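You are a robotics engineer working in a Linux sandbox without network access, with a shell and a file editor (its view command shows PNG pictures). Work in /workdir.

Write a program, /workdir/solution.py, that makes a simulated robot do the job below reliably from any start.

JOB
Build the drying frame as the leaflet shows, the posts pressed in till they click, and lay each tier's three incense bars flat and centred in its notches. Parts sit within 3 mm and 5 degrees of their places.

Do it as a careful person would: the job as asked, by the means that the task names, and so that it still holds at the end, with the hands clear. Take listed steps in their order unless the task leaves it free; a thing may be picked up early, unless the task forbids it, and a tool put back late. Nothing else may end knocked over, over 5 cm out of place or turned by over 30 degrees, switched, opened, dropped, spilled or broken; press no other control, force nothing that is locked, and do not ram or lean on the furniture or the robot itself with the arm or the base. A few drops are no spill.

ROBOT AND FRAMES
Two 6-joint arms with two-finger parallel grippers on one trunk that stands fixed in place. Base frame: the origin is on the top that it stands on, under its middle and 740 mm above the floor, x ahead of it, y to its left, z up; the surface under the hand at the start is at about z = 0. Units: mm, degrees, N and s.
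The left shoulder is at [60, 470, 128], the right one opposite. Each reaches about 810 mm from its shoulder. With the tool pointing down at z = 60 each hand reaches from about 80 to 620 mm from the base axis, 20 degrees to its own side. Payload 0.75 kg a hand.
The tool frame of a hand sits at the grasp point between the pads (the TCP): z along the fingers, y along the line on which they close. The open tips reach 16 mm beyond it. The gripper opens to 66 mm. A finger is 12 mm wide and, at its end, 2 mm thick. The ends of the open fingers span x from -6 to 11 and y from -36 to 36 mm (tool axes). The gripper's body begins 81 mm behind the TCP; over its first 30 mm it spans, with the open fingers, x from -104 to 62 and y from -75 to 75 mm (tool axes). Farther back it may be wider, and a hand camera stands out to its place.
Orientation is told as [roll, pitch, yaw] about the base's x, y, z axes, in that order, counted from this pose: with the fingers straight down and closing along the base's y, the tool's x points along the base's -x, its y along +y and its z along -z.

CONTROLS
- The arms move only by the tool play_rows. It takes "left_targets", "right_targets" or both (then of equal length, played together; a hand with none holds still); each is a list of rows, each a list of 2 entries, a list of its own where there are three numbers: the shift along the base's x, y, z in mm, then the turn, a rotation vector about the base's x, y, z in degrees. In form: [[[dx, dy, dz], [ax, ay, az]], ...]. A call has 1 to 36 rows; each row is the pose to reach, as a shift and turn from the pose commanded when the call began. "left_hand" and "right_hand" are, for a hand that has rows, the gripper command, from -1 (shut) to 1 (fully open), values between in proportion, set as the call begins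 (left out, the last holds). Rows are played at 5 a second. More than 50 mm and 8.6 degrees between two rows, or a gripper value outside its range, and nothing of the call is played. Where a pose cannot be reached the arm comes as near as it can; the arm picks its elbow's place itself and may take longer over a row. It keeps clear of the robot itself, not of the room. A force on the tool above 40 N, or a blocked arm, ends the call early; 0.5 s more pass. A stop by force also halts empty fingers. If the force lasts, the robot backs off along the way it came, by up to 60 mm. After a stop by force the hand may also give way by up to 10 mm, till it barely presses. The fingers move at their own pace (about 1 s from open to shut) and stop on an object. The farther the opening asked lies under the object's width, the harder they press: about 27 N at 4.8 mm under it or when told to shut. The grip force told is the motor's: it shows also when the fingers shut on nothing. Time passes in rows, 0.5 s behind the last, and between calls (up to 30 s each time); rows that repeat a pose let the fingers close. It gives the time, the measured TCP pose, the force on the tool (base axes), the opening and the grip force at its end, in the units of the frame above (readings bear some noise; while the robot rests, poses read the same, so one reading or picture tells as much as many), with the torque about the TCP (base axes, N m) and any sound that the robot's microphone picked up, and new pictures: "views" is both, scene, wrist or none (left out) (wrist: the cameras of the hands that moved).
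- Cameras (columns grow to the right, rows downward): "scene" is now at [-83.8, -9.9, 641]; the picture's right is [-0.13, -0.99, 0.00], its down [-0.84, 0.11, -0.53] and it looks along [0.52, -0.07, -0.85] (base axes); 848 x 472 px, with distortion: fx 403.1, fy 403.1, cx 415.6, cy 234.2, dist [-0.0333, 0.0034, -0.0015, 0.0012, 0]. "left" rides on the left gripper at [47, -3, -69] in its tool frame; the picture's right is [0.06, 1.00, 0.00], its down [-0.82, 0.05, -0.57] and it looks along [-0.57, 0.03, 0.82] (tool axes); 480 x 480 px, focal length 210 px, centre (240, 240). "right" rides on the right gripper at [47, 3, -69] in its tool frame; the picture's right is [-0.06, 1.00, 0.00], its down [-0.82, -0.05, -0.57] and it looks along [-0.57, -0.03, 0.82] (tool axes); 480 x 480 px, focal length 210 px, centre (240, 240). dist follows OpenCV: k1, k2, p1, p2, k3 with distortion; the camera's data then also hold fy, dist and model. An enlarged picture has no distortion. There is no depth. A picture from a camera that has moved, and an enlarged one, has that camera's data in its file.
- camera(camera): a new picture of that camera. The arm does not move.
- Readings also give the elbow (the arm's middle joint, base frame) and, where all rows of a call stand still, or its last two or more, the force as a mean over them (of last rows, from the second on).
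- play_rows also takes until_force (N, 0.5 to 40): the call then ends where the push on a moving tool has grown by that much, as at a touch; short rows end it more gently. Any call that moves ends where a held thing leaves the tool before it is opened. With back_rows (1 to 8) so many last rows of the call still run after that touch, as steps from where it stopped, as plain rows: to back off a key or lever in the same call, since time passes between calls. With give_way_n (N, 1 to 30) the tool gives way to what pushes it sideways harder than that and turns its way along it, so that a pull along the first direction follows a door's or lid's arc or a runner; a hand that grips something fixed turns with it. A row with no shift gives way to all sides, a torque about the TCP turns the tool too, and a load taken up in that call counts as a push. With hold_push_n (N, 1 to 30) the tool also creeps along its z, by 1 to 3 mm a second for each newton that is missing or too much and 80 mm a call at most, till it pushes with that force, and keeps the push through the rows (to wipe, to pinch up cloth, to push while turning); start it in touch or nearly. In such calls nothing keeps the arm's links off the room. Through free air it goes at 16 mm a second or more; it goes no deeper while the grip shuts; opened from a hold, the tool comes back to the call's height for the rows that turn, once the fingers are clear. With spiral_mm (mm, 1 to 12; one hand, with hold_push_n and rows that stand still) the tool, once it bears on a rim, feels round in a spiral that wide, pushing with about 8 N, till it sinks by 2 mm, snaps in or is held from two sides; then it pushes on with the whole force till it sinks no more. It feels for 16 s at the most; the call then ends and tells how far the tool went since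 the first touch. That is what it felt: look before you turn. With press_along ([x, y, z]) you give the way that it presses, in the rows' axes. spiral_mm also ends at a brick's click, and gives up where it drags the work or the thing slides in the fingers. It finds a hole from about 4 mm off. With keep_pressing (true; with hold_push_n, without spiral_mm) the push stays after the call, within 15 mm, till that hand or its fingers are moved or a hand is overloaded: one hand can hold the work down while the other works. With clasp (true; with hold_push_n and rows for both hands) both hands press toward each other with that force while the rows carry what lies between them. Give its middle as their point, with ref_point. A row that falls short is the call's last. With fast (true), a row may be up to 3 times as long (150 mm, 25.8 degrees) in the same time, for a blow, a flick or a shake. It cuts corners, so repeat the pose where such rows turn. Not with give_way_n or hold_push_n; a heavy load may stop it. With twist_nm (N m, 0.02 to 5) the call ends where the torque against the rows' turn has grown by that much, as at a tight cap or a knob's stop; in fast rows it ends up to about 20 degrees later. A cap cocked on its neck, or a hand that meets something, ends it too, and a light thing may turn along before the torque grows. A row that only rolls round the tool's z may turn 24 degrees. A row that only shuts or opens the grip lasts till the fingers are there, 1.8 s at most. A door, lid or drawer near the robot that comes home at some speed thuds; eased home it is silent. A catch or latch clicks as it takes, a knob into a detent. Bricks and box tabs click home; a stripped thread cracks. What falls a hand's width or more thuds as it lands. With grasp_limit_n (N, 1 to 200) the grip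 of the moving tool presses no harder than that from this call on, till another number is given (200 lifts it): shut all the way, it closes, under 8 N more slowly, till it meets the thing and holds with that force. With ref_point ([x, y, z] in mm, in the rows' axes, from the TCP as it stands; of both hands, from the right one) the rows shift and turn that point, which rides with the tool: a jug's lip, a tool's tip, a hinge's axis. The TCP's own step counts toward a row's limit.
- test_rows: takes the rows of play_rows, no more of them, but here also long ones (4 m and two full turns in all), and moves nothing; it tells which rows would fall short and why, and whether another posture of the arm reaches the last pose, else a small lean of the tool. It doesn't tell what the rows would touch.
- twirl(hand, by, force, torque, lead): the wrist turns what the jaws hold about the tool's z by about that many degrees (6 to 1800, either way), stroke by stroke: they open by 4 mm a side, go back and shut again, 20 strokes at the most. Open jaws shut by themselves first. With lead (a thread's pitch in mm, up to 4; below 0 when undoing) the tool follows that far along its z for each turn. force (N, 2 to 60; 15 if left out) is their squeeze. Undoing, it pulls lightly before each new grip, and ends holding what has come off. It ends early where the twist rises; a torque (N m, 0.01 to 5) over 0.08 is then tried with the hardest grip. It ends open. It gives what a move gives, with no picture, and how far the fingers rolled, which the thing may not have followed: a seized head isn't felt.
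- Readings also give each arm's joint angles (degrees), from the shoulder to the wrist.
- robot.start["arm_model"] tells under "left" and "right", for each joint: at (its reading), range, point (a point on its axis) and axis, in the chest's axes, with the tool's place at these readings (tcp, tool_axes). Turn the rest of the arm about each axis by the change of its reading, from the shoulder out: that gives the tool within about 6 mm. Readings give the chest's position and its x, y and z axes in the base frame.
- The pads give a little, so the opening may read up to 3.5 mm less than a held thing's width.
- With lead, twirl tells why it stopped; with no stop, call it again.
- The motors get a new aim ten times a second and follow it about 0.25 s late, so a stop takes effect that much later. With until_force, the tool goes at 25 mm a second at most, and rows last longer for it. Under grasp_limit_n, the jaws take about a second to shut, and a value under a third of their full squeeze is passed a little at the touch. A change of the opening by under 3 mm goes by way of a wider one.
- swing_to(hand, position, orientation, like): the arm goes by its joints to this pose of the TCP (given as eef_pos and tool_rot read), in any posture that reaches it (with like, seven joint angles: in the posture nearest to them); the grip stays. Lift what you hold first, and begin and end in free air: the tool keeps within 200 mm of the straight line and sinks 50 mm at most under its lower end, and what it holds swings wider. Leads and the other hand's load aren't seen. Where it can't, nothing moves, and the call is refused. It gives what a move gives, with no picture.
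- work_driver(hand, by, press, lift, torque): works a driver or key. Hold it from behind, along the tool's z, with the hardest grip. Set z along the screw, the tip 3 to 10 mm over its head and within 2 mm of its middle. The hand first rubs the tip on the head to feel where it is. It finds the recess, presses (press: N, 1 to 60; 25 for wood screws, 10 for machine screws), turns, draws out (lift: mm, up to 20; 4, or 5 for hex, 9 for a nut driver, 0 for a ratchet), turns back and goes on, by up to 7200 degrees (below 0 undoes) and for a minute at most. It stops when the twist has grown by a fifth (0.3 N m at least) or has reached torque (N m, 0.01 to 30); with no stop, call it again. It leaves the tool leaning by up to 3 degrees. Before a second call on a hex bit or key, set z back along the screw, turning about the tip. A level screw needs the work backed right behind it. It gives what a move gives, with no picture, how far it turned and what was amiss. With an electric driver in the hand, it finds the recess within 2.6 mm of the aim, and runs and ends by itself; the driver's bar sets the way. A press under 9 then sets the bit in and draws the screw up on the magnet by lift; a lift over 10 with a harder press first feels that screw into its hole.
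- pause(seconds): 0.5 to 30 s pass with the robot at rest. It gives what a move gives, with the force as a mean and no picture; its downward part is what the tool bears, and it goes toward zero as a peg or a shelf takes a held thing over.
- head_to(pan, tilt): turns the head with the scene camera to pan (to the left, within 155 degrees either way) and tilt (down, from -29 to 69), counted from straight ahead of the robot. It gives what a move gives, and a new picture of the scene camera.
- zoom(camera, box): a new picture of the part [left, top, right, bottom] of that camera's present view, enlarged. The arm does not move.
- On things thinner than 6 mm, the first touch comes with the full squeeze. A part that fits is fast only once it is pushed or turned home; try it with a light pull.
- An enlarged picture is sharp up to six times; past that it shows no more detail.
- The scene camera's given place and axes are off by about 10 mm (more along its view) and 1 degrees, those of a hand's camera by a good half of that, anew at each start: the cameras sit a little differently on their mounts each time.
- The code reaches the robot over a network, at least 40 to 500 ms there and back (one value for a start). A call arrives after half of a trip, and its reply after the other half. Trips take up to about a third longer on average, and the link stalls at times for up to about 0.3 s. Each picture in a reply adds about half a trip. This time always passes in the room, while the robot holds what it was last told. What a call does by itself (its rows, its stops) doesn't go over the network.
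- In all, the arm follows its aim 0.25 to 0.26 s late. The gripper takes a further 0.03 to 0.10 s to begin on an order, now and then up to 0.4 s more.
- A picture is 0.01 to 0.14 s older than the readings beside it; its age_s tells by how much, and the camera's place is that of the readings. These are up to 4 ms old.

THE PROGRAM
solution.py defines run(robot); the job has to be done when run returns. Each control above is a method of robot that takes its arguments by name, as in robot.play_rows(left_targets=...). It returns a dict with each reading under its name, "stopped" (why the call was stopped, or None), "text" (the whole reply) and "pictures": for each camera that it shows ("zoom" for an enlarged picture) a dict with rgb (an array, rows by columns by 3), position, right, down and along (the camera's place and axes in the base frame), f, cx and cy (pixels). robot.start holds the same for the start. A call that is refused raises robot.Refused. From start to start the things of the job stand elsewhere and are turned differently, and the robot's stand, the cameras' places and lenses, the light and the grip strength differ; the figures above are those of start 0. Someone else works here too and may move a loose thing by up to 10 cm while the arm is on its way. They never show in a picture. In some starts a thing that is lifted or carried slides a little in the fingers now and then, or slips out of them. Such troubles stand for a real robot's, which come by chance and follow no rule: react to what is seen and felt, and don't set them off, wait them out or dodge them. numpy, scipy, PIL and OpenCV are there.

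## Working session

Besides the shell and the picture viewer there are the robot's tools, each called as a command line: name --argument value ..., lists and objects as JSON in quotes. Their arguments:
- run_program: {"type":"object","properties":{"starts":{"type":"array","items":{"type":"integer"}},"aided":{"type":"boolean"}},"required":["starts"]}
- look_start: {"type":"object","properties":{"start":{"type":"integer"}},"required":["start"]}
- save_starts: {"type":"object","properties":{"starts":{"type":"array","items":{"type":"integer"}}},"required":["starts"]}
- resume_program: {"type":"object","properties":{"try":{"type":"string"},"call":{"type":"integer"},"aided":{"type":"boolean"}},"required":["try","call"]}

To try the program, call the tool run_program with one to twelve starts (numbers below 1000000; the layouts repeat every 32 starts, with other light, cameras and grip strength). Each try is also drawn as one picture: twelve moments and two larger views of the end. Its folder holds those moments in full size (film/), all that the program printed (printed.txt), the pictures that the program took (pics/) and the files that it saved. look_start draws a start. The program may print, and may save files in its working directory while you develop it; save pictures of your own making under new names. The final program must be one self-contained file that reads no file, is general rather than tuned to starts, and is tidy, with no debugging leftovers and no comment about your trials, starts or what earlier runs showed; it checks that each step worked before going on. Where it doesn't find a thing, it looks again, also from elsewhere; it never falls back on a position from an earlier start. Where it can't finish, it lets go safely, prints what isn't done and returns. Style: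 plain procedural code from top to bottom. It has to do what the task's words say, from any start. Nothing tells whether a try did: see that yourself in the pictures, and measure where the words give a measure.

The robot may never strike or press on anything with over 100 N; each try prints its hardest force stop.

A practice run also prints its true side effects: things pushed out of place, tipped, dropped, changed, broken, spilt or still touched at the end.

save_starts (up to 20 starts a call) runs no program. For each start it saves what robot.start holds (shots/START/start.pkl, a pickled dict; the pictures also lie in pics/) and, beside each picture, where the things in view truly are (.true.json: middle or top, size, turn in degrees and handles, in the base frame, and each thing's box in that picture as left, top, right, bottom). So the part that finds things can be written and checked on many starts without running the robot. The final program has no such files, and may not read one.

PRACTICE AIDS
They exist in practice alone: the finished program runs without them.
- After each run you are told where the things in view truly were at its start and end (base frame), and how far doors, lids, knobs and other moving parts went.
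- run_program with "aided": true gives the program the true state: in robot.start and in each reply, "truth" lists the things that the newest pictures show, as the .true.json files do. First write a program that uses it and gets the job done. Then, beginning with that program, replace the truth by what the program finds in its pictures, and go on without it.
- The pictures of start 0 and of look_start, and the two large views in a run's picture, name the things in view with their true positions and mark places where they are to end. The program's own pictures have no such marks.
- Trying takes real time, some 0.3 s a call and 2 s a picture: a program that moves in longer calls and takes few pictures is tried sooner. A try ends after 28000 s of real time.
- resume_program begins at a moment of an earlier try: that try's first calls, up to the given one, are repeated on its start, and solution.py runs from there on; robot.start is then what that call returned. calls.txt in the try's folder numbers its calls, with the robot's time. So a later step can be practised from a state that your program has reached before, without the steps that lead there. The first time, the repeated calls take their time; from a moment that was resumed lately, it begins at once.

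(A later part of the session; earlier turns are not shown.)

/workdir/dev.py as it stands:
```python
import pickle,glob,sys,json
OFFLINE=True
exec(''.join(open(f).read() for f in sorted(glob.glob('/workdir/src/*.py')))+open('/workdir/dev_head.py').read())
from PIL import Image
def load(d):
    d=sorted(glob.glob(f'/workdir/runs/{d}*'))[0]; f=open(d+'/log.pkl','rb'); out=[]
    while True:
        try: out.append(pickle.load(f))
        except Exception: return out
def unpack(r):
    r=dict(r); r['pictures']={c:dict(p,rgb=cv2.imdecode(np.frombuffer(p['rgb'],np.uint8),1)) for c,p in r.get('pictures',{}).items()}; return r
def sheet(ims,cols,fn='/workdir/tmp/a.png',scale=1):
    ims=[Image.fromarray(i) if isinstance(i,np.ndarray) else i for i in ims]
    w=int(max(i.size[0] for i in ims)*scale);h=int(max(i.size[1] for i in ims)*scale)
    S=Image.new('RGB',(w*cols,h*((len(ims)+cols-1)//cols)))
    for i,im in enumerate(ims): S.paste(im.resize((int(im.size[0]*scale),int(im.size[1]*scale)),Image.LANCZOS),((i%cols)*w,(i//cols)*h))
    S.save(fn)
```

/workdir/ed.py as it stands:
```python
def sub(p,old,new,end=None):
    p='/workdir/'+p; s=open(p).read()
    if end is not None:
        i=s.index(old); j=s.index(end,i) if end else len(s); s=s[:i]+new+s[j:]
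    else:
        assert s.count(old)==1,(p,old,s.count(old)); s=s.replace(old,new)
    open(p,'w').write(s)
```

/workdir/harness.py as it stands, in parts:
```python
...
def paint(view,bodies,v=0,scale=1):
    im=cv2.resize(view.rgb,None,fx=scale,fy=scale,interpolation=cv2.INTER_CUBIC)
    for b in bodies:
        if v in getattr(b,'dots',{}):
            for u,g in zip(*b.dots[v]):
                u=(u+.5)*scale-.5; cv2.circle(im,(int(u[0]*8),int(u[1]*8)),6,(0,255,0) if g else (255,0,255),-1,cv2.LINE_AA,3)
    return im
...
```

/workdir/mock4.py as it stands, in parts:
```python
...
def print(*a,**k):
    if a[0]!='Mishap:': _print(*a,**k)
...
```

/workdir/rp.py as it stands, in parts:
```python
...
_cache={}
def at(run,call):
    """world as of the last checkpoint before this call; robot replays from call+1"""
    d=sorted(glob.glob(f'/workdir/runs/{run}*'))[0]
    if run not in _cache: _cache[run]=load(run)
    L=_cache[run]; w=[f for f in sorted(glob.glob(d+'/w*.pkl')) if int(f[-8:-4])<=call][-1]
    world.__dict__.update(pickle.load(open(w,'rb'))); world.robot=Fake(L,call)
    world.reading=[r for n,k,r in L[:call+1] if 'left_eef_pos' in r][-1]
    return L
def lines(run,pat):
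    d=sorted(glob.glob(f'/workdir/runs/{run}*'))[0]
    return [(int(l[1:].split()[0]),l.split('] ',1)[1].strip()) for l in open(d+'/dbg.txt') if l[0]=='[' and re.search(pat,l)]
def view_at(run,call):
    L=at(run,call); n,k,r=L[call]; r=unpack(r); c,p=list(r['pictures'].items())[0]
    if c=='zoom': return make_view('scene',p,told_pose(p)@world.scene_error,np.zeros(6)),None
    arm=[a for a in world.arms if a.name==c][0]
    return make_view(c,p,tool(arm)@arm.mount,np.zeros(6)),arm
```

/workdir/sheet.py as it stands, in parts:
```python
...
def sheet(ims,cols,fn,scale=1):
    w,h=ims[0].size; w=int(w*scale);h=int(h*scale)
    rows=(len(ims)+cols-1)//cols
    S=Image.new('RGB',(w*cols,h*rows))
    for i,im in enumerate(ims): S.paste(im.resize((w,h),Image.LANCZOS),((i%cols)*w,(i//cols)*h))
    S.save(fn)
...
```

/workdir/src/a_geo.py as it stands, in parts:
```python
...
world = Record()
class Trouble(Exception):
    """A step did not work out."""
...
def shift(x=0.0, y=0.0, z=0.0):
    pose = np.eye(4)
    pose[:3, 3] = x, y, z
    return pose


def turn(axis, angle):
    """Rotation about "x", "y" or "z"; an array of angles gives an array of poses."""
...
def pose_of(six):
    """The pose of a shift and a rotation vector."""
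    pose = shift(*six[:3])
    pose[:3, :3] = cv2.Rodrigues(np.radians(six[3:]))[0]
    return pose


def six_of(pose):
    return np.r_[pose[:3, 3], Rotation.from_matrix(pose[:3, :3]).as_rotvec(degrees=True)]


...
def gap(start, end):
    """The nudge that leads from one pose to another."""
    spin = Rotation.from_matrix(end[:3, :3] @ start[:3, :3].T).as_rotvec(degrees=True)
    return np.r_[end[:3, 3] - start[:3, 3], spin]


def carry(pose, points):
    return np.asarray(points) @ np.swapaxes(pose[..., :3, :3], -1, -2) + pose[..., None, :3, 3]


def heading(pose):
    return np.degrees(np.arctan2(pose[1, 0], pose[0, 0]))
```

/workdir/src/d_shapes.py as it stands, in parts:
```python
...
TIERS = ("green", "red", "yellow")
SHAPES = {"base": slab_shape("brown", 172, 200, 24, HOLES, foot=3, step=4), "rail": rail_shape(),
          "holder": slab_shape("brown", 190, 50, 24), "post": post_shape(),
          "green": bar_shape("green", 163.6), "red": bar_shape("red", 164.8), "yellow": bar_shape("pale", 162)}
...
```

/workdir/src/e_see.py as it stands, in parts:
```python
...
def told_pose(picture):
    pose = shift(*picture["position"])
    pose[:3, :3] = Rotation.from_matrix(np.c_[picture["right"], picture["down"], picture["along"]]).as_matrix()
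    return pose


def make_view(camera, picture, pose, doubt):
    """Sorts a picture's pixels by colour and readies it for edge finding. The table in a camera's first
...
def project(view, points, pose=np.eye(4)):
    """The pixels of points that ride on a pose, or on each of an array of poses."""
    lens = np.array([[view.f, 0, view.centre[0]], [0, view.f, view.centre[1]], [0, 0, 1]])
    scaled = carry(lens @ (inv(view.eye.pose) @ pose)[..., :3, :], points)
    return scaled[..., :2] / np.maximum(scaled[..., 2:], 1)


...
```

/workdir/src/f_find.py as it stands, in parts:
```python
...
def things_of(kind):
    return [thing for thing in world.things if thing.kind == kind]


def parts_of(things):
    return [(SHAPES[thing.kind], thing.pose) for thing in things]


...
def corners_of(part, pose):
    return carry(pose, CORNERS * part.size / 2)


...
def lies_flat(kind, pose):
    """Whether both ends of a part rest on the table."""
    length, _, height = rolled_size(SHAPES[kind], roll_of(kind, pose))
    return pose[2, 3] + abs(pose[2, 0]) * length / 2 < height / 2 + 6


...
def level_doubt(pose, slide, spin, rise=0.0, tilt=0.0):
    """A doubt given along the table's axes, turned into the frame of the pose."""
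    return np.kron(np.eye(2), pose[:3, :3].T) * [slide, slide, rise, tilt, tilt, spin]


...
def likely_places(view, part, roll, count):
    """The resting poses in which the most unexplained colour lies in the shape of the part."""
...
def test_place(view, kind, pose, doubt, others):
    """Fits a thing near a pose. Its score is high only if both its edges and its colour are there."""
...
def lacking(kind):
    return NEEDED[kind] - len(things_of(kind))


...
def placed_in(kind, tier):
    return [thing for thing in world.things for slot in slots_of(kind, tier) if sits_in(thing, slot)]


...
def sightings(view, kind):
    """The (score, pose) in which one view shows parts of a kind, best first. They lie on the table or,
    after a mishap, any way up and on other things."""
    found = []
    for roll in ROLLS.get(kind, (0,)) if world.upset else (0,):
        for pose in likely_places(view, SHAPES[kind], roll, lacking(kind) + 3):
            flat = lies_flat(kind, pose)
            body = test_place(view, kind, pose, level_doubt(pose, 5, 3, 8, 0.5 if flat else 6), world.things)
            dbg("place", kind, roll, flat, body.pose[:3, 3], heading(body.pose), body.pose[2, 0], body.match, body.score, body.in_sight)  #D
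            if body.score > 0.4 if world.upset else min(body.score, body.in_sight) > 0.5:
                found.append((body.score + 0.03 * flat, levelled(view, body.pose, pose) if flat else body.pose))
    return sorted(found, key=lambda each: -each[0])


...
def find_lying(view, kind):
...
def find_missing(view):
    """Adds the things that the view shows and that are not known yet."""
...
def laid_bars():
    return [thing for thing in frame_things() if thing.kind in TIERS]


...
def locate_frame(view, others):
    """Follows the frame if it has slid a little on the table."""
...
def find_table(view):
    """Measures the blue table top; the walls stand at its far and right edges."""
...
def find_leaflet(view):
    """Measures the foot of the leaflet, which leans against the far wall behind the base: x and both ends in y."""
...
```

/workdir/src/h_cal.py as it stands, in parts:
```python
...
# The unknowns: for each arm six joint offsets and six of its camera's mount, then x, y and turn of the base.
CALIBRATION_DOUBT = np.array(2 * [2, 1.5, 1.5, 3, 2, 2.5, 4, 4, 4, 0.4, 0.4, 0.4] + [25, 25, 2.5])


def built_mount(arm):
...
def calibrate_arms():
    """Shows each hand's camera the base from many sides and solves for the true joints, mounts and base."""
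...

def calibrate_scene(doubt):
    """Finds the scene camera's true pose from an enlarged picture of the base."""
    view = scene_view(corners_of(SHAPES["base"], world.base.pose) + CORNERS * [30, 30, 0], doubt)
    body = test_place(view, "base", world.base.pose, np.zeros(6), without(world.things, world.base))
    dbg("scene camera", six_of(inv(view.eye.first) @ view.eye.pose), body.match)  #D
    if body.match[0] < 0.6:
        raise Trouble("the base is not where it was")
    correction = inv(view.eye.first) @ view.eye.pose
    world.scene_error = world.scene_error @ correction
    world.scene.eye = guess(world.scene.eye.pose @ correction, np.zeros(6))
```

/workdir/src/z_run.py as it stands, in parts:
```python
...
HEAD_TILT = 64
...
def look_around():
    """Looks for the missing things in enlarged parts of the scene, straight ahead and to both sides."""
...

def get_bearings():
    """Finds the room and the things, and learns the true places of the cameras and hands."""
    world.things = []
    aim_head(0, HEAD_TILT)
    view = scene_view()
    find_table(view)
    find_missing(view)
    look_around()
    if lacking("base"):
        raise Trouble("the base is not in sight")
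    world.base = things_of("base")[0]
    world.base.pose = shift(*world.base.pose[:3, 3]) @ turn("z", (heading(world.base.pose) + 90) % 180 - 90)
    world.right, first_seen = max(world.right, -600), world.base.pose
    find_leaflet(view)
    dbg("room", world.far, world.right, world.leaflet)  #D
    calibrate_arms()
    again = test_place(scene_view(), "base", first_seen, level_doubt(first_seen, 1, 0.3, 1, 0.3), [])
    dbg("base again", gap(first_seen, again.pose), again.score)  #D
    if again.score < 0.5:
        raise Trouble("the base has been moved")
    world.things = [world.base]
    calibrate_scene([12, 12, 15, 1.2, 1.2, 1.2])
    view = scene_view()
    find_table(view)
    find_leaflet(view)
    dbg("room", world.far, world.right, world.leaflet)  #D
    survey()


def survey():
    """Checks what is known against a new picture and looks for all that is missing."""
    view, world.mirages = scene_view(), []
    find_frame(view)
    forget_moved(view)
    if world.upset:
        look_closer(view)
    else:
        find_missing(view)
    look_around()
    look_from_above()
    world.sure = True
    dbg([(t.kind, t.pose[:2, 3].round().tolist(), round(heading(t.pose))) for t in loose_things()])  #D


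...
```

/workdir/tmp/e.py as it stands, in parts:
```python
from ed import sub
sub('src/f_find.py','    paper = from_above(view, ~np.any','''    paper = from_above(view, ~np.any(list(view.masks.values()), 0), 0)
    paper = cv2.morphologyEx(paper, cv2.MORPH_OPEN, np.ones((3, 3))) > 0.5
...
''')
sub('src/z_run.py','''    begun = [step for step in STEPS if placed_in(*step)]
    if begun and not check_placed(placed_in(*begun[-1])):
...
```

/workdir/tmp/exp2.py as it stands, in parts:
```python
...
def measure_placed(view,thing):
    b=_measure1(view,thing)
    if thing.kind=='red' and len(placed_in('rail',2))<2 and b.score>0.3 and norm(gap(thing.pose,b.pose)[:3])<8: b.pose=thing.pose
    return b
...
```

```bash
cd /workdir; python3 - <<'EOF'
from ed import sub
sub('src/z_run.py','def get_bearings():','''def find_base():
    world.things = []
    aim_head(0, HEAD_TILT)
    view = scene_view()
    find_table(view)
    find_lying(view, "base")
    if lacking("base"):
        look_around()
    if lacking("base"):
        raise Trouble("the base is not in sight")
    world.base = things_of("base")[0]
    world.base.pose = shift(*world.base.pose[:3, 3]) @ turn("z", (heading(world.base.pose) + 90) % 180 - 90)


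def measure_room():
    """Sets the scene camera by the base and measures the table and the leaflet. The things have to be sought anew."""
    world.things = [world.base]
    calibrate_scene()
    view = scene_view()
    find_table(view)
    find_leaflet(view)
    dbg("room", world.far, world.right, world.leaflet)  #D


def get_bearings():
    """Finds the room and the things, and learns the true places of the cameras and hands."""
    find_base()
    measure_room()
    find_missing(scene_view())
    look_around()
    world.right, first_seen = max(world.right, -600), world.base.pose
    calibrate_arms()
    again = test_place(scene_view(), "base", first_seen, level_doubt(first_seen, 1, 0.3, 1, 0.3), [])
    dbg("base again", gap(first_seen, again.pose), again.score)  #D
    if again.score < 0.5:
        raise Trouble("the base has been moved")
    measure_room()
    survey()


''','def survey():')
sub('src/h_cal.py','def calibrate_scene(doubt):','def calibrate_scene():')
sub('src/h_cal.py','CORNERS * [30, 30, 0], doubt)','CORNERS * [30, 30, 0], SCENE_DOUBT)')
sub('src/h_cal.py','+ [25, 25, 2.5])\n','+ [25, 25, 2.5])\nSCENE_DOUBT = [15, 15, 20, 1.2, 1.2, 1.2]\n')
EOF
cat > t62.py <<'EOF'
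"""first stage with extra camera error, on logged pictures"""
exec(open('rp.py').read())
_d=dbg; dbg=lambda *a:None
rng=np.random.default_rng(0)
for run in sys.argv[1:]:
    L=load(run); zs=[(i,k,r) for i,(n,k,r) in enumerate(L[:70]) if n=='zoom']
    full=unpack(zs[0][2])['pictures']['zoom']; c=lines(run,'scene camera'); 
    if not c: continue
    zoom=unpack(L[c[0][0]][2])['pictures']['zoom']
    at(run,200); E=world.scene_error; B=world.base.pose; res=[]
    for t in range(8):
        err=rng.normal(size=6)*[12,12,0,1.1,1.1,1.1]; err[2]=[-45,45,-35,35][t%4]
        world.scene_error=E@pose_of(err); world.things=[]; world.upset=False
        view=make_view('scene',full,told_pose(full)@world.scene_error,np.zeros(6)); world.scene=view
        scene_view=lambda around=None,doubt=np.zeros(6): make_view('scene',full if around is None else zoom,told_pose(full if around is None else zoom)@world.scene_error,doubt)
        aim_head=lambda *a:None; look_around=lambda:None
        try:
            find_base(); measure_room(); fs=world.base.pose
            a=test_place(scene_view(),'base',fs,level_doubt(fs,1,.3,1,.3),[]).score
            off=gap(B,fs); world.base.pose=B; measure_room(); g=six_of(inv(E)@world.scene_error)
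            res.append(f'{norm(off[:2]):.0f}/{a:.2f}/{norm(g[:3]):.1f}')
        except Trouble as e: res.append(f'FAIL({e},{err.round()})')
    print(run,*res)
EOF
python3 t62.py 027_start128 027_start130 027_start131 027_start133 027_start134 025_start13 025_start16 025_start17 025_start18 025_start19 025_start4 026_start9 2>&1 | tail -20
```

```text
027_start128 17/0.99/0.4 FAIL(the base is not in sight,[16. 11. 45. -1. -1.  0.]) 36/0.99/0.5 5/0.99/0.4 10/0.99/0.4 10/0.99/0.4 53/0.99/0.6 FAIL(the base is not in sight,[16.  9. 35. -0.  2.  2.])
027_start130 40/1.00/0.3 35/1.00/0.5 18/1.00/0.3 FAIL(the base is not in sight,[19. 16. 35. -2.  0.  1.]) 7/1.00/0.5 FAIL(the base is not in sight,[ 1. 24. 45. -1. -0. -1.]) 35/1.00/0.9 FAIL(the base is not in sight,[-3. 19. 35. -1.  0.  1.])
027_start131 18/1.00/1.1 FAIL(the base is not in sight,[ -2. -13.  45.  -1.  -1.   1.]) 26/1.00/0.8 27/1.00/1.0 27/1.00/1.3 FAIL(the base is not in sight,[-17.   3.  45.  -1.  -1.   0.]) 37/1.00/1.1 30/1.00/0.9
027_start133 23/0.99/1.4 FAIL(the base is not in sight,[-3.  1. 45. -1. -0. -2.]) 37/0.99/1.2 14/0.99/1.2 43/0.99/0.9 26/0.99/1.5 22/0.99/1.5 FAIL(the base is not in sight,[-6. 17. 35. -1. -2. -1.])
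027_start134 61/0.99/0.6 FAIL(the base is not in sight,[-6.  7. 45. -1. -2.  1.]) 14/0.99/0.8 35/0.99/0.5 95/0.77/1.2 5/0.99/0.3 23/0.99/0.6 69/0.99/1.7
025_start13 FAIL(the base is not in sight,[ 16.  -4. -45.  -1.   2.   0.]) FAIL(the base is not in sight,[-5. 31. 45. -1.  0. -0.]) 54/0.99/3.4 54/0.99/3.1 23/0.99/3.0 FAIL(the base is not in sight,[33. 12. 45. -1. -1. -0.]) FAIL(the base is not where it was,[  0.  -9. -35.   2.   0.  -0.]) 27/0.99/3.2
025_start16 31/1.00/6.4 FAIL(the base is not in sight,[-12.   7.  45.   0.  -1.   1.]) 70/1.00/6.2 14/1.00/6.4 26/1.00/6.3 FAIL(the base is not in sight,[-11.   8.  45.  -1.  -1.   0.]) 15/1.00/6.2 15/1.00/6.3
025_start17 16/0.99/2.3 FAIL(the base is not in sight,[18.  3. 45. -2. -0. -0.]) 46/0.98/1.9 33/0.98/1.9 43/0.98/2.3 14/0.98/2.0 35/0.98/1.9 FAIL(the base is not in sight,[ 3. 14. 35. -2. -1.  0.])
025_start18 24/0.99/0.4 FAIL(the base is not in sight,[10. -6. 45. -1.  1.  0.]) 49/0.99/0.3 39/0.99/0.7 FAIL(the base is not where it was,[ -5.   2. -45.   1.  -0.  -3.]) 4/0.99/0.1 23/0.99/0.2 26/0.99/0.2
025_start19 23/1.00/0.5 23/1.00/0.3 25/1.00/0.3 9/1.00/0.2 27/1.00/0.2 FAIL(the base is not in sight,[-13.  14.  45.   0.  -1.  -0.]) 9/1.00/0.3 53/1.00/0.6
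025_start4 14/0.99/0.7 FAIL(the base is not in sight,[-9. -4. 45.  0. -1.  0.]) 19/0.99/0.6 43/0.99/0.6 37/0.99/0.8 FAIL(the base is not in sight,[-3.  2. 45. -0.  1. -1.]) 35/0.99/0.8 21/0.99/0.6
026_start9 6/0.98/3.0 13/0.98/2.6 20/0.98/2.4 12/0.98/2.6 12/0.98/2.4 FAIL(the base is not in sight,[12. -4. 45. -0.  0.  2.]) 26/0.98/2.4 FAIL(the base is not in sight,[ 9. -1. 35. -1. -1.  1.])
```

```bash
cd /workdir; python3 - <<'EOF'
from ed import sub
sub('src/f_find.py','''            flat = lies_flat(kind, pose)
            body = test_place(view, kind, pose, level_doubt(pose, 5, 3, 8, 0.5 if flat else 6), world.things)
''','''            flat = lies_flat(kind, pose)
            doubt = (15, 3, 20, 1) if kind == "base" else (5, 3, 8, 0.5 if flat else 6)
            body = test_place(view, kind, pose, level_doubt(pose, *doubt), world.things)
''')
EOF
python3 t62.py 027_start128 027_start130 027_start131 027_start133 027_start134 025_start13 025_start16 025_start17 025_start18 025_start19 025_start4 026_start9 2>&1 | tail -20
cat > t63.py <<'EOF'
"""accuracy of the scene calibration: once against twice"""
exec(open('rp.py').read())
dbg=lambda *a:None
for run in sys.argv[1:]:
    L=load(run); zs=[(i,k,r) for i,(n,k,r) in enumerate(L[:70]) if n=='zoom']; s=run.split('start')[1]
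    tr=json.load(open(glob.glob(f'shots/{s}/pics/*scene.true.json')[0]))['things']
    full=unpack(zs[0][2])['pictures']['zoom']; c=lines(run,'scene camera')
    zoom=unpack(L[c[0][0]][2])['pictures']['zoom']
    at(run,[int(f[-8:-4]) for f in sorted(glob.glob(f'runs/{run}/w*.pkl'))][0]); E=world.scene_error; B=world.base.pose
    scene_view=lambda around=None,doubt=np.zeros(6): make_view('scene',full if around is None else zoom,told_pose(full if around is None else zoom)@world.scene_error,doubt)
    world.scene=scene_view(); out=[]
    for k in range(3):
        world.things=[world.base]; world.upset=False; v=scene_view(); find_missing(v)
        tb=np.array(tr[0]['centre'][:2]); R=turn('z',(tr[0]['yaw']+90+90)%180-90-heading(B))[:2,:2]
        e=[min(norm(R@(t.pose[:2,3]-B[:2,3])+tb-np.array(x['centre'][:2])) for x in tr) for t in world.things if t.kind in('rail',*TIERS)]
        e=[x for x in e if x<25]; out.append(f'{np.mean(e):.1f}/{max(e):.1f}({len(e)})')
        measure_room()
    print(run,*out)
EOF
python3 t63.py 025_start13 025_start16 025_start17 025_start18 025_start19 025_start4 026_start9
```

```text
027_start128 17/0.99/0.4 FAIL(the base is not in sight,[16. 11. 45. -1. -1.  0.]) 36/0.99/0.5 5/0.99/0.4 10/0.99/0.4 10/0.99/0.4 47/0.99/0.6 51/0.99/0.3
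027_start130 40/1.00/0.3 35/1.00/0.5 18/1.00/0.3 FAIL(the base is not in sight,[19. 16. 35. -2.  0.  1.]) 7/1.00/0.3 FAIL(the base is not in sight,[ 1. 24. 45. -1. -0. -1.]) 34/1.00/0.7 47/1.00/0.5
027_start131 18/1.00/1.1 FAIL(the base is not where it was,[ -2. -13.  45.  -1.  -1.   1.]) 26/1.00/0.8 27/1.00/1.0 27/1.00/1.3 50/1.00/0.9 37/1.00/1.2 32/1.00/0.8
027_start133 15/0.99/1.4 25/0.99/1.3 38/0.99/1.2 14/0.99/1.2 39/0.99/1.0 26/0.99/1.4 22/0.99/1.4 57/0.99/1.5
027_start134 52/0.99/0.6 46/0.99/1.2 14/0.99/0.6 35/0.99/0.3 95/0.77/1.1 5/0.99/0.3 23/0.99/0.8 69/0.99/1.3
025_start13 50/0.99/3.7 FAIL(the base is not in sight,[-5. 31. 45. -1.  0. -0.]) 44/0.99/3.3 65/0.99/3.1 23/0.99/3.2 FAIL(the base is not in sight,[33. 12. 45. -1. -1. -0.]) 57/0.99/3.4 27/0.99/3.2
025_start16 31/1.00/6.4 32/1.00/6.8 71/1.00/6.2 14/1.00/6.4 26/1.00/6.2 38/1.00/6.7 15/1.00/6.2 15/1.00/6.3
025_start17 15/0.99/2.2 FAIL(the base is not in sight,[18.  3. 45. -2. -0. -0.]) 40/0.98/1.8 33/0.98/1.9 43/0.98/2.3 14/0.98/2.0 35/0.98/1.9 52/0.99/2.1
025_start18 24/0.99/0.3 23/0.99/0.2 39/0.99/0.3 39/0.99/0.5 40/0.99/0.4 4/0.99/0.1 23/0.99/0.1 26/0.99/0.2
025_start19 16/1.00/0.3 23/1.00/0.3 25/1.00/0.3 9/1.00/0.2 31/1.00/0.2 26/1.00/0.3 9/1.00/0.3 53/1.00/0.6
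025_start4 14/0.99/0.7 21/0.99/0.6 19/0.99/0.6 43/0.99/0.6 32/0.99/0.7 17/0.99/0.7 35/0.99/0.8 21/0.99/0.6
026_start9 6/0.98/3.0 13/0.98/2.6 19/0.98/2.5 12/0.98/2.7 16/0.98/2.5 24/0.98/2.9 25/0.98/2.6 29/0.98/2.9
025_start13 1.3/2.2(15) 1.4/2.6(15) 1.4/2.6(15)
025_start16 1.1/1.7(15) 1.1/1.8(15) 1.1/1.8(15)
025_start17 1.3/1.9(15) 1.5/2.3(15) 1.5/2.3(15)
025_start18 2.9/4.3(14) 3.0/4.7(15) 3.0/4.7(15)
025_start19 1.9/3.3(15) 1.8/3.4(15) 1.8/3.3(15)
025_start4 1.4/2.9(15) 1.2/2.0(15) 1.2/2.0(15)
026_start9 0.7/1.8(15) 0.6/1.7(15) 0.6/1.7(15)
```

```bash
cd /workdir; cat > t64.py <<'EOF'
exec(open('rp.py').read())
for run,err in (('025_start13',[-5,31,45,-1,0,0]),('027_start130',[19,16,35,-2,0,1]),('027_start128',[16,11,45,-1,-1,0]),('025_start17',[18,3,45,-2,0,0])):
    L=load(run); zs=[(i,k,r) for i,(n,k,r) in enumerate(L[:70]) if n=='zoom']
    full=unpack(zs[0][2])['pictures']['zoom']
    at(run,200); world.scene_error=world.scene_error@pose_of(np.array(err,float)); world.things=[]; world.upset=False
    v=make_view('scene',full,told_pose(full)@world.scene_error,np.zeros(6)); find_table(v)
    print(run,world.base.pose[:3,3],[p[:3,3] for p in likely_places(v,SHAPES['base'],0,4)]); find_lying(v,'base')
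EOF
python3 t64.py
```

```text
025_start13 [439.63 -71.75  12.  ] [array([366.5, -50. ,  12. ])]
[0 502.3] place base 0 True [371.12 -70.12  41.95] 0.78 0.00 [0.48] 0.34 1.00
027_start130 [410.89 -13.67  12.  ] [array([342. , -25.5,  12. ])]
[0 474.2] place base 0 True [390.66 -35.28 -43.78] -1.67 -0.03 [1.] 1.00 1.00
027_start128 [422.64 -31.59  12.  ] [array([380.5, -25.5,  12. ])]
[0 460.3] place base 0 True [421.41 -32.94 -42.61] 6.78 -0.02 [0.99] 0.99 1.00
025_start17 [379.75   4.13  12.  ] [array([328. ,  -4.5,  12. ])]
[0 505.4] place base 0 True [345.26  -5.2    7.87] 2.30 -0.00 [0.46] 0.42 1.00
```

```bash
cd /workdir; grep "placed green\|put right" runs/027_start131/dbg.txt | cut -c1-150; cat t56.py; grep -c "put right" runs/027_start*/dbg.txt
```

```text
[229 537.7] placed green [ 0.01 -0.75  0.01  0.01 -0.01  0.04] [0.92] [105.] 0.84 0.88
[257 596.4] placed green [-0.16 -0.33  0.01 -0.   -0.    0.17] [0.97] [99.] 0.88 0.88
[257 596.4] placed green [-0.04 -0.66  0.01  0.01 -0.01  0.02] [0.9] [105.] 0.81 0.88
[273 632.6] placed green [-0.15 -0.33  0.01 -0.   -0.    0.17] [0.97] [99.] 0.88 0.88
[273 632.6] placed green [-0.08 -0.67  0.01  0.01 -0.01  0.01] [0.9] [105.] 0.81 0.88
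[298 685.3] placed green [ 1.6  -0.46  0.    0.02 -0.01 -0.34] [0.92] [106.] 0.92 1.00
[298 685.3] placed green [-0.17 -0.33  0.01 -0.   -0.    0.16] [0.97] [99.] 0.88 0.88
[298 685.3] placed green [-0.16 -0.65  0.01  0.01 -0.01  0.01] [0.89] [105.] 0.80 0.88
[324 743.1] placed green [ 1.6  -0.51  0.01  0.01 -0.01 -0.24] [0.93] [99.] 0.93 0.88
[324 743.1] placed green [-0.17 -0.34  0.01  0.   -0.    0.19] [0.98] [94.] 0.98 0.75
[324 743.1] placed green [-0.02 -0.75  0.01  0.01 -0.    0.17] [0.91] [96.] 0.91 0.75
[350 803.1] placed green [ 1.35 -0.52 -0.    0.02 -0.01 -0.39] [0.86] [90.] 0.86 0.71
[350 803.1] placed green [ 0.06 -0.24  0.01  0.   -0.    0.43] [0.93] [88.] 0.73 0.71
[350 803.1] placed green [-0.44 -0.83  0.    0.01 -0.01 -0.15] [0.84] [88.] 0.84 0.67
import glob,re,numpy as np,sys
np.set_printoptions(precision=2,suppress=True,linewidth=200)
A={}
for f in sorted(sum([glob.glob(f'runs/{r}*/dbg.txt') for r in sys.argv[1:]],[])):
    last={}
    for l in open(f):
        m=re.match(r'\[(\d+) .*?\] placed (green|red|yellow) \[(.*?)\]',l)
        if m: last.setdefault(m[2],{}).setdefault(m[1],[]).append([float(x) for x in m[3].split()])
    for k,d in last.items():
        seen=0
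        for c,v in d.items():
            if len(v)>=seen: A.setdefault(k,[]).append(v[-1])
            seen=len(v)
for k,v in A.items():
    v=np.array(v); r=np.hypot(v[:,0],v[:,1]); print(k,len(v),'mean',v.mean(0)[[0,1,5]],'sd',v.std(0)[[0,1,5]],'r',np.sort(r)[-8:])
runs/027_start128/dbg.txt:1
runs/027_start129/dbg.txt:0
runs/027_start130/dbg.txt:1
runs/027_start131/dbg.txt:0
runs/027_start133/dbg.txt:0
runs/027_start134/dbg.txt:1
```

```bash
cd /workdir; cat > t65.py <<'EOF'
exec(open('rp.py').read())
A=[]
for run in sys.argv[1:]:
    L=load(run); done=set()
    for c,l in lines(run,' placed (green|red|yellow) '):
        kind=l.split()[1]; v=np.array(re.findall(r'\[(.*?)\]',l)[0].split(),float)
        T=L[c][2].get('truth'); T=T['things'] if isinstance(T,dict) else T
        done.add((c,kind))
    by={}
    for c,l in lines(run,' placed (green|red|yellow) '): by.setdefault((c,l.split()[1]),[]).append(np.array(re.findall(r'\[(.*?)\]',l)[0].split(),float))
    seen=set()
    for (c,kind),vs in by.items():
        T=L[c][2].get('truth'); T=T['things'] if isinstance(T,dict) else T
        b=[t for t in T if 'base' in t['name']][0]; fr=[t for t in T if 'rail' in t['name'] and t['centre'][2]>30]
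        lo=[t['centre'][:2] for t in fr if t['centre'][2]<45]
        ctr=(np.mean(lo,0)*2+np.array(b['centre'][:2]))/3; R=turn('z',(b['yaw']+180)%180-90)[:2,:2]
        z={'green':45,'red':73,'yellow':101}[kind]
        tr=[R.T@(np.array(t['centre'][:2])-ctr) for t in T if 'bar' in t['name'] and abs(t['centre'][2]-z)<3]
        if len(tr)!=len(vs): continue
        m=sorted(v[0] for v in vs); t=sorted(x[1] for x in tr)
        for a,bb in zip(m,t):
            key=(kind,round(bb,1))
            if key not in seen: seen.add(key); A.append((kind,a,bb))
for k in TIERS:
    d=np.array([(a,b) for kk,a,b in A if kk==k]); e=d[:,0]-d[:,1]
    print(k,len(d),'mean',e.mean().round(2),'sd',e.std().round(2),np.sort(e).round(1)[[0,1,2,-3,-2,-1]])
EOF
python3 t65.py 026_start18 026_start13 026_start4 026_start9
```

```text
green 24 mean -0.23 sd 0.78 [-1.9 -1.4 -1.2  0.7  1.   1. ]
red 24 mean -1.04 sd 2.66 [-5.9 -5.6 -5.5  1.1  1.2  6.6]
yellow 14 mean 0.91 sd 1.15 [-1.  -0.7 -0.2  1.9  2.2  3.4]
```

```bash
cd /workdir; sed -i "s/A.append((kind,a,bb))/A.append((kind,a,bb)); (kind=='yellow' or abs(a-bb)>1.1) and print(run,c,kind,a,round(bb,1))/" t65.py; python3 t65.py 026_start18 026_start13 026_start4 026_start9; grep "placed yellow" runs/026_start*/dbg.txt | cut -c9-150; cat src/d_shapes.py
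```

```text
026_start18 430 red 0.0 -1.2
026_start18 460 red 0.0 -1.1
026_start18 552 yellow 1.07 -1.2
026_start18 600 yellow 1.18 0.5
026_start18 642 yellow -0.44 -2.2
026_start18 642 yellow 1.18 0.7
026_start13 440 red -0.0 -6.6
026_start13 569 yellow 0.2 0.4
026_start13 592 yellow 0.21 -1.4
026_start13 636 yellow 0.16 0.0
026_start4 464 red 0.0 1.7
026_start4 515 red 0.0 5.9
026_start4 619 red -0.79 0.9
026_start4 642 yellow 0.54 -0.6
026_start4 666 yellow 0.51 -0.1
026_start4 705 yellow 0.35 -0.3
026_start9 243 green -0.63 1.3
026_start9 328 green -0.51 0.9
026_start9 459 green -0.7 0.5
026_start9 487 red 0.0 2.4
026_start9 515 red 0.0 5.6
026_start9 558 red 0.0 2.3
026_start9 558 red 0.0 5.5
026_start9 584 red -0.0 2.6
026_start9 584 red -0.0 4.7
026_start9 628 red -1.55 -0.3
026_start9 628 red 1.17 2.9
026_start9 656 yellow 0.09 -1.8
026_start9 694 yellow 2.32 -1.1
026_start9 710 yellow 0.0 1.0
026_start9 733 yellow 0.5 1.2
green 24 mean -0.23 sd 0.78 [-1.9 -1.4 -1.2  0.7  1.   1. ]
red 24 mean -1.04 sd 2.66 [-5.9 -5.6 -5.5  1.1  1.2  6.6]
yellow 14 mean 0.91 sd 1.15 [-1.  -0.7 -0.2  1.9  2.2  3.4]
_start13/dbg.txt:[569 1317.3] placed yellow [ 0.2   0.38  0.    0.02  0.   -0.11] [0.93] [107.] 0.93 1.00
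_start13/dbg.txt:[592 1367.1] placed yellow [ 0.21  0.36 -0.    0.02  0.   -0.09] [0.93] [107.] 0.93 1.00
_start13/dbg.txt:[592 1367.1] placed yellow [ 1.59  0.37 -0.    0.    0.01 -0.09] [0.84] [92.] 0.84 1.00
_start13/dbg.txt:[618 1425.0] placed yellow [-2.75  0.17 -0.01  0.02  0.01 -0.04] [0.98] [107.] 0.98 1.00
_start13/dbg.txt:[636 1459.6] placed yellow [ 0.16  0.42 -0.    0.02  0.   -0.11] [0.93] [107.] 0.93 1.00
_start13/dbg.txt:[636 1459.6] placed yellow [ 1.52  0.31 -0.    0.    0.01 -0.14] [0.84] [87.] 0.84 1.00
_start13/dbg.txt:[636 1459.6] placed yellow [-0.3   0.25 -0.    0.02  0.01 -0.16] [0.93] [107.] 0.93 1.00
_start18/dbg.txt:[552 1224.8] placed yellow [ 1.07  1.03 -0.    0.02 -0.    0.26] [0.92] [106.] 0.92 1.00
_start18/dbg.txt:[582 1288.9] placed yellow [ 6.96  0.47 -0.    0.01  0.   -0.08] [0.94] [106.] 0.94 1.00
_start18/dbg.txt:[600 1324.2] placed yellow [ 1.18  1.19 -0.    0.02  0.    0.13] [0.93] [106.] 0.93 1.00
_start18/dbg.txt:[600 1324.2] placed yellow [-0.44  0.78 -0.01  0.01  0.    0.08] [0.93] [107.] 0.93 1.00
_start18/dbg.txt:[627 1384.7] placed yellow [ 1.21  0.82 -0.    0.02  0.    0.18] [0.93] [106.] 0.93 1.00
_start18/dbg.txt:[627 1384.7] placed yellow [-3.58  0.14 -0.    0.01  0.    0.1 ] [0.92] [107.] 0.92 1.00
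_start18/dbg.txt:[642 1414.2] placed yellow [ 1.18  0.65 -0.    0.02  0.    0.01] [0.92] [106.] 0.92 1.00
_start18/dbg.txt:[642 1414.2] placed yellow [-0.28  0.27 -0.01  0.01  0.01 -0.06] [0.92] [107.] 0.92 1.00
_start18/dbg.txt:[642 1414.2] placed yellow [-0.44 -0.57 -0.    0.01 -0.    0.28] [0.92] [107.] 0.92 1.00
_start4/dbg.txt:[642 1535.1] placed yellow [ 0.54  0.74 -0.    0.02  0.01 -0.25] [0.91] [107.] 0.91 1.00
_start4/dbg.txt:[666 1589.2] placed yellow [ 0.27 -0.64 -0.    0.01  0.01 -0.28] [0.92] [107.] 0.92 1.00
_start4/dbg.txt:[666 1589.2] placed yellow [ 0.51  0.76 -0.    0.02  0.01 -0.27] [0.9] [107.] 0.90 1.00
_start4/dbg.txt:[688 1635.5] placed yellow [ 3.76 -0.71 -0.    0.02 -0.    0.2 ] [0.92] [106.] 0.92 1.00
_start4/dbg.txt:[705 1669.1] placed yellow [ 0.35 -0.75 -0.01  0.01  0.01 -0.21] [0.91] [107.] 0.91 1.00
_start4/dbg.txt:[705 1669.1] placed yellow [ 0.48  0.67 -0.    0.02  0.01 -0.2 ] [0.9] [107.] 0.90 1.00
_start4/dbg.txt:[705 1669.1] placed yellow [ 0.34  0.3  -0.    0.02  0.01 -0.1 ] [0.93] [107.] 0.93 1.00
_start9/dbg.txt:[656 1585.1] placed yellow [ 0.09 -0.84 -0.    0.01 -0.    0.18] [0.87] [107.] 0.87 1.00
_start9/dbg.txt:[680 1636.8] placed yellow [-6.66  0.37 -0.    0.02  0.01 -0.36] [0.93] [107.] 0.93 1.00
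_start9/dbg.txt:[694 1666.7] placed yellow [ 0.1  -0.88 -0.    0.01 -0.    0.13] [0.87] [107.] 0.87 1.00
_start9/dbg.txt:[694 1666.7] placed yellow [ 2.32 -0.24 -0.    0.01  0.   -0.04] [0.91] [106.] 0.91 1.00
_start9/dbg.txt:[710 1699.2] placed yellow [-0.1  -1.28 -0.    0.01 -0.    0.13] [0.87] [107.] 0.87 1.00
_start9/dbg.txt:[710 1699.2] placed yellow [ 0.   -0.58 -0.    0.01  0.   -0.1 ] [0.93] [107.] 0.93 1.00
_start9/dbg.txt:[733 1750.9] placed yellow [-0.07 -1.28 -0.    0.01 -0.    0.12] [0.87] [107.] 0.87 1.00
_start9/dbg.txt:[733 1750.9] placed yellow [ 0.5  -1.09 -0.    0.01  0.   -0.2 ] [0.88] [107.] 0.88 1.00
_start9/dbg.txt:[733 1750.9] placed yellow [ 0.04 -0.6  -0.    0.01  0.   -0.1 ] [0.93] [107.] 0.93 1.00
# ---------------------------------------------------------------- the things and their edges

# Hue range and least strength, in a plane of log colour ratios that is set by the blue of the table.
HUES = {"table": (110, 180, 0.06), "green": (-145, -97, 0.17), "pale": (-97, -52, 0.2), "brown": (-52, -29, 0.17),
        "red": (-29, 5, 0.2)}
COLOURS = [*HUES, "grey", "robot"]
CORNERS = np.array([[x, y, z] for x in (-1, 1) for y in (-1, 1) for z in (-1, 1)], float)


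def edge(start, end, face1, face2, crease=1.0, step=3.0):
    """Points along an edge. A row holds the point, its direction, the normals of the two faces that
    meet there, and how well the edge shows when it is not on the outline."""
    start, end = np.array(start, float), np.array(end, float)
    count = max(1, round(norm(end - start) / step))
    points = start + np.outer((np.arange(count) + 0.5) / count, end - start)
    return np.c_[points, np.tile(np.r_[unit(end - start), unit(face1), unit(face2), crease], (count, 1))]


def ring(x, y, z, radius, face1, face2, count=20):
    """A level circular edge; its faces' normals are given as (outward, upward)."""
    angle = (np.arange(count) + 0.5) * 2 * np.pi / count
    out, up = np.c_[np.cos(angle), np.sin(angle), 0 * angle], np.array([0, 0, 1.0])
    return np.c_[[x, y, z] + radius * out, np.cross(up, out), face1[0] * out + face1[1] * up,
                 face2[0] * out + face2[1] * up, np.ones(count)]


def prism(profile, width, step=3.0):
    """The edges of a counter-clockwise (x, z) profile that is drawn out along y."""
    points = np.insert(np.array(profile, float), 1, 0, axis=1)
    ways = np.roll(points, -1, 0) - points
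    faces, half, edges = np.cross([0, 1, 0], ways), np.array([0, width / 2, 0]), []
    for i, point in enumerate(points):
        edges += [edge(point + side, point + ways[i] + side, faces[i], side, step=step) for side in (half, -half)]
        if faces[i - 1] @ ways[i] < 0:
            edges.append(edge(point - half, point + half, faces[i - 1], faces[i], step=step))
    return np.vstack(edges)


def placed_edges(pose, edges):
    directions = edges[:, 3:12].reshape(-1, 3, 3) @ pose[:3, :3].T
    return np.c_[carry(pose, edges[:, :3]), directions.reshape(-1, 9), edges[:, 12:]]


def shape(colour, size, edges, blocks=None):
    """Blocks are the (middle, size) of the boxes that hide what lies behind the thing."""
    blocks = np.array(blocks or [((0, 0, 0), size)], float)
    return Record(colour=colour, size=np.array(size, float), blocks=blocks,
                  edges=np.c_[edges, np.full(len(edges), COLOURS.index(colour))])


def slab_shape(colour, length, width, height, holes=(), foot=0.0, step=3.0):
    x, z = length / 2, height / 2
    edges = [prism([(-x, foot - z), (x, foot - z), (x, z), (-x, z)], width, step)]
    edges += [ring(hx, hy, z - 1.7, 6.17, (-0.7, 0.7), (-0.7, 0.7)) for hx, hy in holes]
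    blocks = [((0, 0, foot / 2 - bool(holes)), (length, width, height - foot - 2 * bool(holes)))]
    return shape(colour, (length, width, height), np.vstack(edges), blocks)


def rail_shape():
    profile = [(-74.3, -14), (74.3, -14), (74.3, 14)]
    for x in NOTCHES[::-1]:
        profile += [(x + 11.8, 14), (x + 9, 10.9), (x + 9, 1), (x - 9, 1), (x - 9, 10.9), (x - 11.8, 14)]
    edges = [prism(profile + [(-74.3, 14)], 22)]
    edges += [ring(x, 0, 12.7, 6.5, (-0.7, 0.7), (-0.7, 0.7)) for x in (-HOLE_X, HOLE_X)]
    teeth = [((x, 0, -1), (length, 22, 26)) for x, length in ((-59, 30), (-17, 14), (17, 14), (59, 30))]
    return shape("pale", (148, 22, 28), np.vstack(edges), teeth + [((0, 0, -6.5), (148, 22, 15))])


def bar_shape(colour, length):
    """A bar's edges are rounded and its ends cut askew, so only the middle of each end is drawn."""
    x, y, z = length / 2, 7, 4.5
    signs = list(product((-1, 1), repeat=2))
    edges = [edge((2 - x, v * y, w * z), (x - 2, v * y, w * z), (0, v, 0), (0, 0, w)) for v, w in signs]
    edges += [edge((u * x, -3, w * z), (u * x, 3, w * z), (u, 0, 0), (0, 0, w), step=0.8) for u, w in signs]
    return shape(colour, (165, 15, 11), np.vstack(edges), [((0, 0, 0), (length, 2 * y, 2 * z))])


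def post_shape():
    end, edges = POST_LENGTH / 2, []
    for angle in range(0, 360, 15):
        before, middle, after = turn("z", angle + np.array([-7.5, 0, 7.5]))[:, :3, 0]
        edges.append(edge(6 * middle - [0, 0, end - 2], 6 * middle + [0, 0, end - 2], before, after, crease=0))
    for up in (-1, 1):
        edges += [ring(0, 0, up * (end - 2), 6, (1, 0), (0.7, 0.7 * up), 28),
                  ring(0, 0, up * end, 4, (0, up), (0.7, 0.7 * up), 28)]
    edges = placed_edges(turn("y", 90), np.vstack(edges))
    edges[:, 12] *= 0.5
    return shape("pale", (POST_LENGTH, 12, 12), edges, [((0, 0, 0), (POST_LENGTH - 1, 8.6, 8.6))])


HOLE_X, HOLE_Y, NOTCHES, POST_LENGTH = 63.0, 60.0, (-34.0, 0.0, 34.0), 108.0
HOLES = [(x, y) for y in (-HOLE_Y, HOLE_Y) for x in (HOLE_X, -HOLE_X)]
TIERS = ("green", "red", "yellow")
SHAPES = {"base": slab_shape("brown", 172, 200, 24, HOLES, foot=3, step=4), "rail": rail_shape(),
          "holder": slab_shape("brown", 190, 50, 24), "post": post_shape(),
          "green": bar_shape("green", 163.6), "red": bar_shape("red", 164.8), "yellow": bar_shape("pale", 162)}


def finger_shape(width):
    """The edges of the finger ends that a hand's camera sees, in the tool frame."""
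    points = np.array([[12.96, 13.13, -10], [7.84, 1.54, 15.87], [7.84, 0, 15.87], [-0.85, 0, 15.87]])
    points, faces = points + [0, width / 2, 0], [[1, 0.5, 0.5], [1, 0, 0.5], [0, -1, 0]]
    edges = [edge(start * side, end * side, face * side, [0, 0, 0], step=1.2)
             for side in np.array([[1, 1, 1], [1, -1, 1]]) for start, end, face in zip(points, points[1:], faces)]
    return shape("grey", (0, 0, 0), np.vstack(edges))
```

```bash
cd /workdir; ls runs/027_start128/pics | head -5; ls runs/027_start128/pics | wc -l; cat > t66.py <<'EOF'
exec(open('rp.py').read())
ims=[]
for run,c in (('026_start9',733),('026_start18',642)):
    v,_=view_at(run,c); T=_cache[run][c][2]['truth']; T=T['things'] if isinstance(T,dict) else T
    print([ (t['centre'],t['yaw'],t['size']) for t in T if 'sandal' in t['name'] or 'base' in t['name']]); print(v.size,v.f)
    p=project(v,corners_of(SHAPES['base'],shift(z=90)@world.base.pose)); l,t=p.min(0).astype(int); r,b=p.max(0).astype(int)
    ims.append(cv2.resize(v.rgb[max(t,0):b,max(l,0):r],None,fx=2.6,fy=2.6,interpolation=cv2.INTER_CUBIC))
sheet(ims,2)
EOF
python3 t66.py
```

```text
000_left.json
000_left.png
000_right.json
000_right.png
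000_scene.json
282
[([420.0, -41.0, 12.0], -83.0, [200.0, 172.0, 24.0]), ([419.0, -40.0, 101.0], 97.0, [165.0, 15.0, 11.0]), ([453.0, -36.0, 101.0], 97.0, [165.0, 15.0, 11.0]), ([386.0, -47.0, 101.0], 97.0, [165.0, 15.0, 11.0])]
[848 475] 1171.7
[([413.0, -26.0, 12.0], -88.0, [200.0, 172.0, 24.0]), ([447.0, -24.0, 101.0], 92.0, [165.0, 15.0, 11.0]), ([380.0, -29.0, 101.0], 92.0, [165.0, 15.0, 11.0]), ([412.0, -25.0, 101.0], -87.0, [165.0, 15.0, 11.0])]
[848 475] 1250.7
```

View /workdir/tmp/a.png

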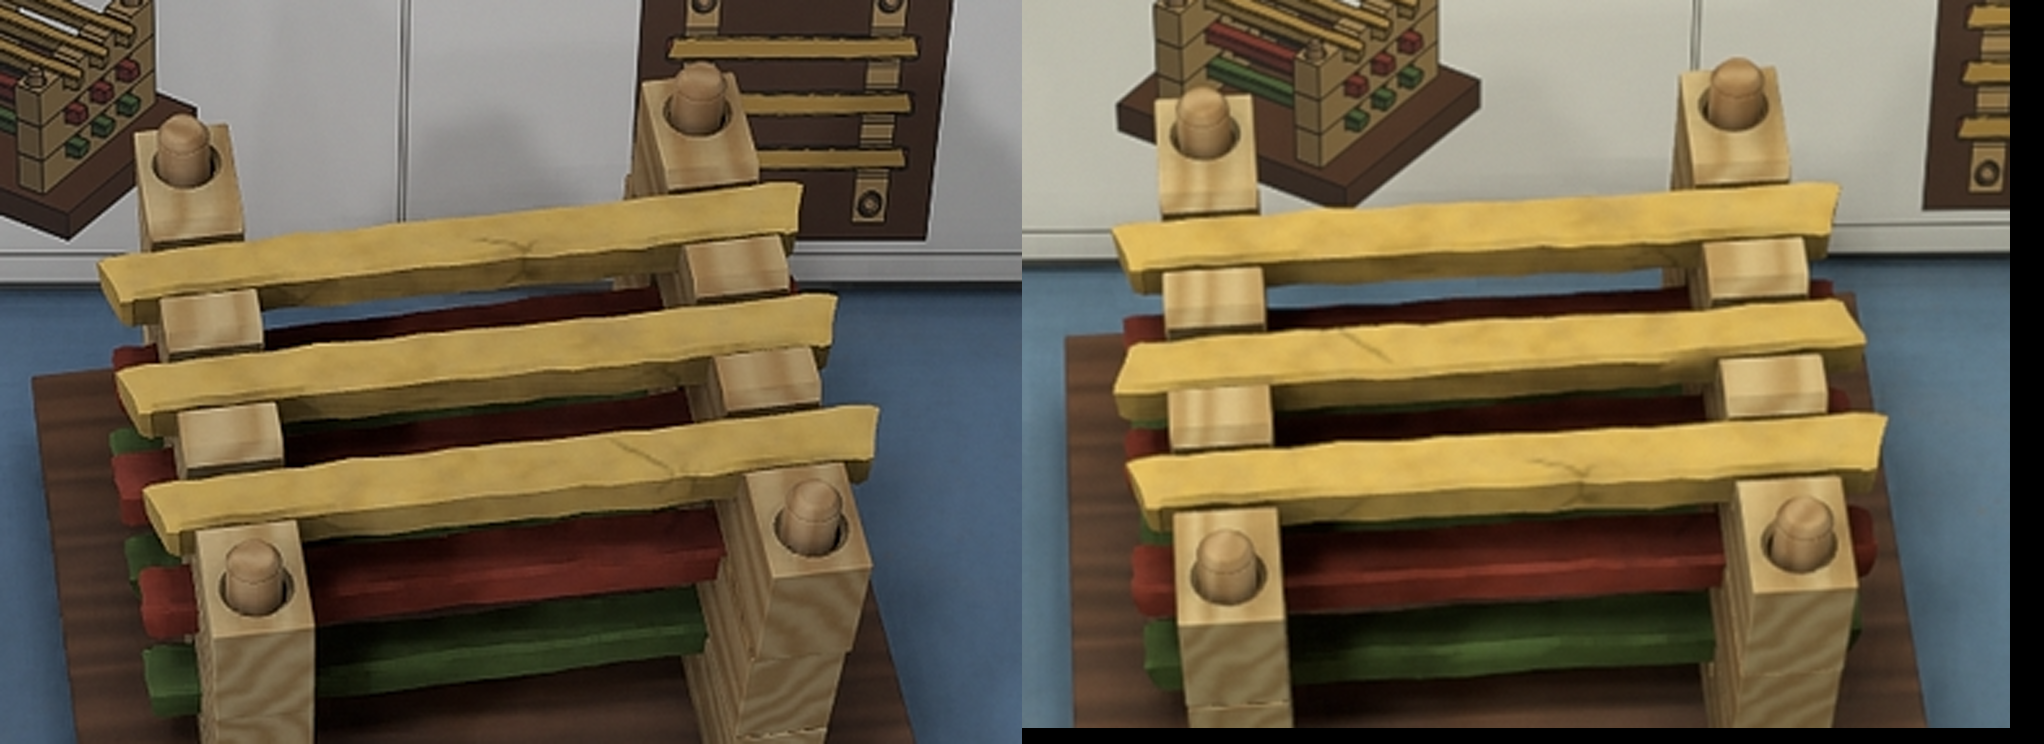

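```bash
cd /workdir; cat > t67.py <<'EOF'
exec(open('rp.py').read())
ims=[]
for run,c in (('026_start9',733),('026_start18',642)):
    v,_=view_at(run,c); locate_frame(v,parts_of(laid_bars()))
    print(world.base.pose[:3,3],heading(world.base.pose))
    for t in sorted(placed_in('yellow',2),key=lambda t:-t.slot[0,3]):
        b=measure_placed(v,t); o=inv(world.base.pose)@b.pose; print(run,t.slot[0,3],o[:3,3])
        im=paint(v,[b],0,7)
        for e in (81,-81):
            u=((project(v,carry(world.base.pose,[[t.slot[0,3],e,90]]))[0]+.5)*7).astype(int); ims.append(im[u[1]-130:u[1]+130,u[0]-160:u[0]+160])
sheet(ims,6)
EOF
python3 t67.py
```

```text
[0 1750.9] frame [0.01 0.1  0.   0.   0.   0.04] [0.88]
[419.92 -40.38  12.  ] 7.660614393094805
026_start9 34.0 [33.4  -0.04 88.5 ]
026_start9 0.0 [-1.09 -0.5  88.5 ]
026_start9 -34.0 [-35.28   0.07  88.5 ]
[0 1414.2] frame [-0.02 -0.01  0.    0.    0.    0.  ] [0.91]
[419.34 -27.65  12.  ] 2.645005392722466
026_start18 34.0 [34.27  0.28 88.49]
026_start18 0.0 [-0.57  0.44 88.5 ]
026_start18 -34.0 [-33.35  -1.18  88.5 ]
```

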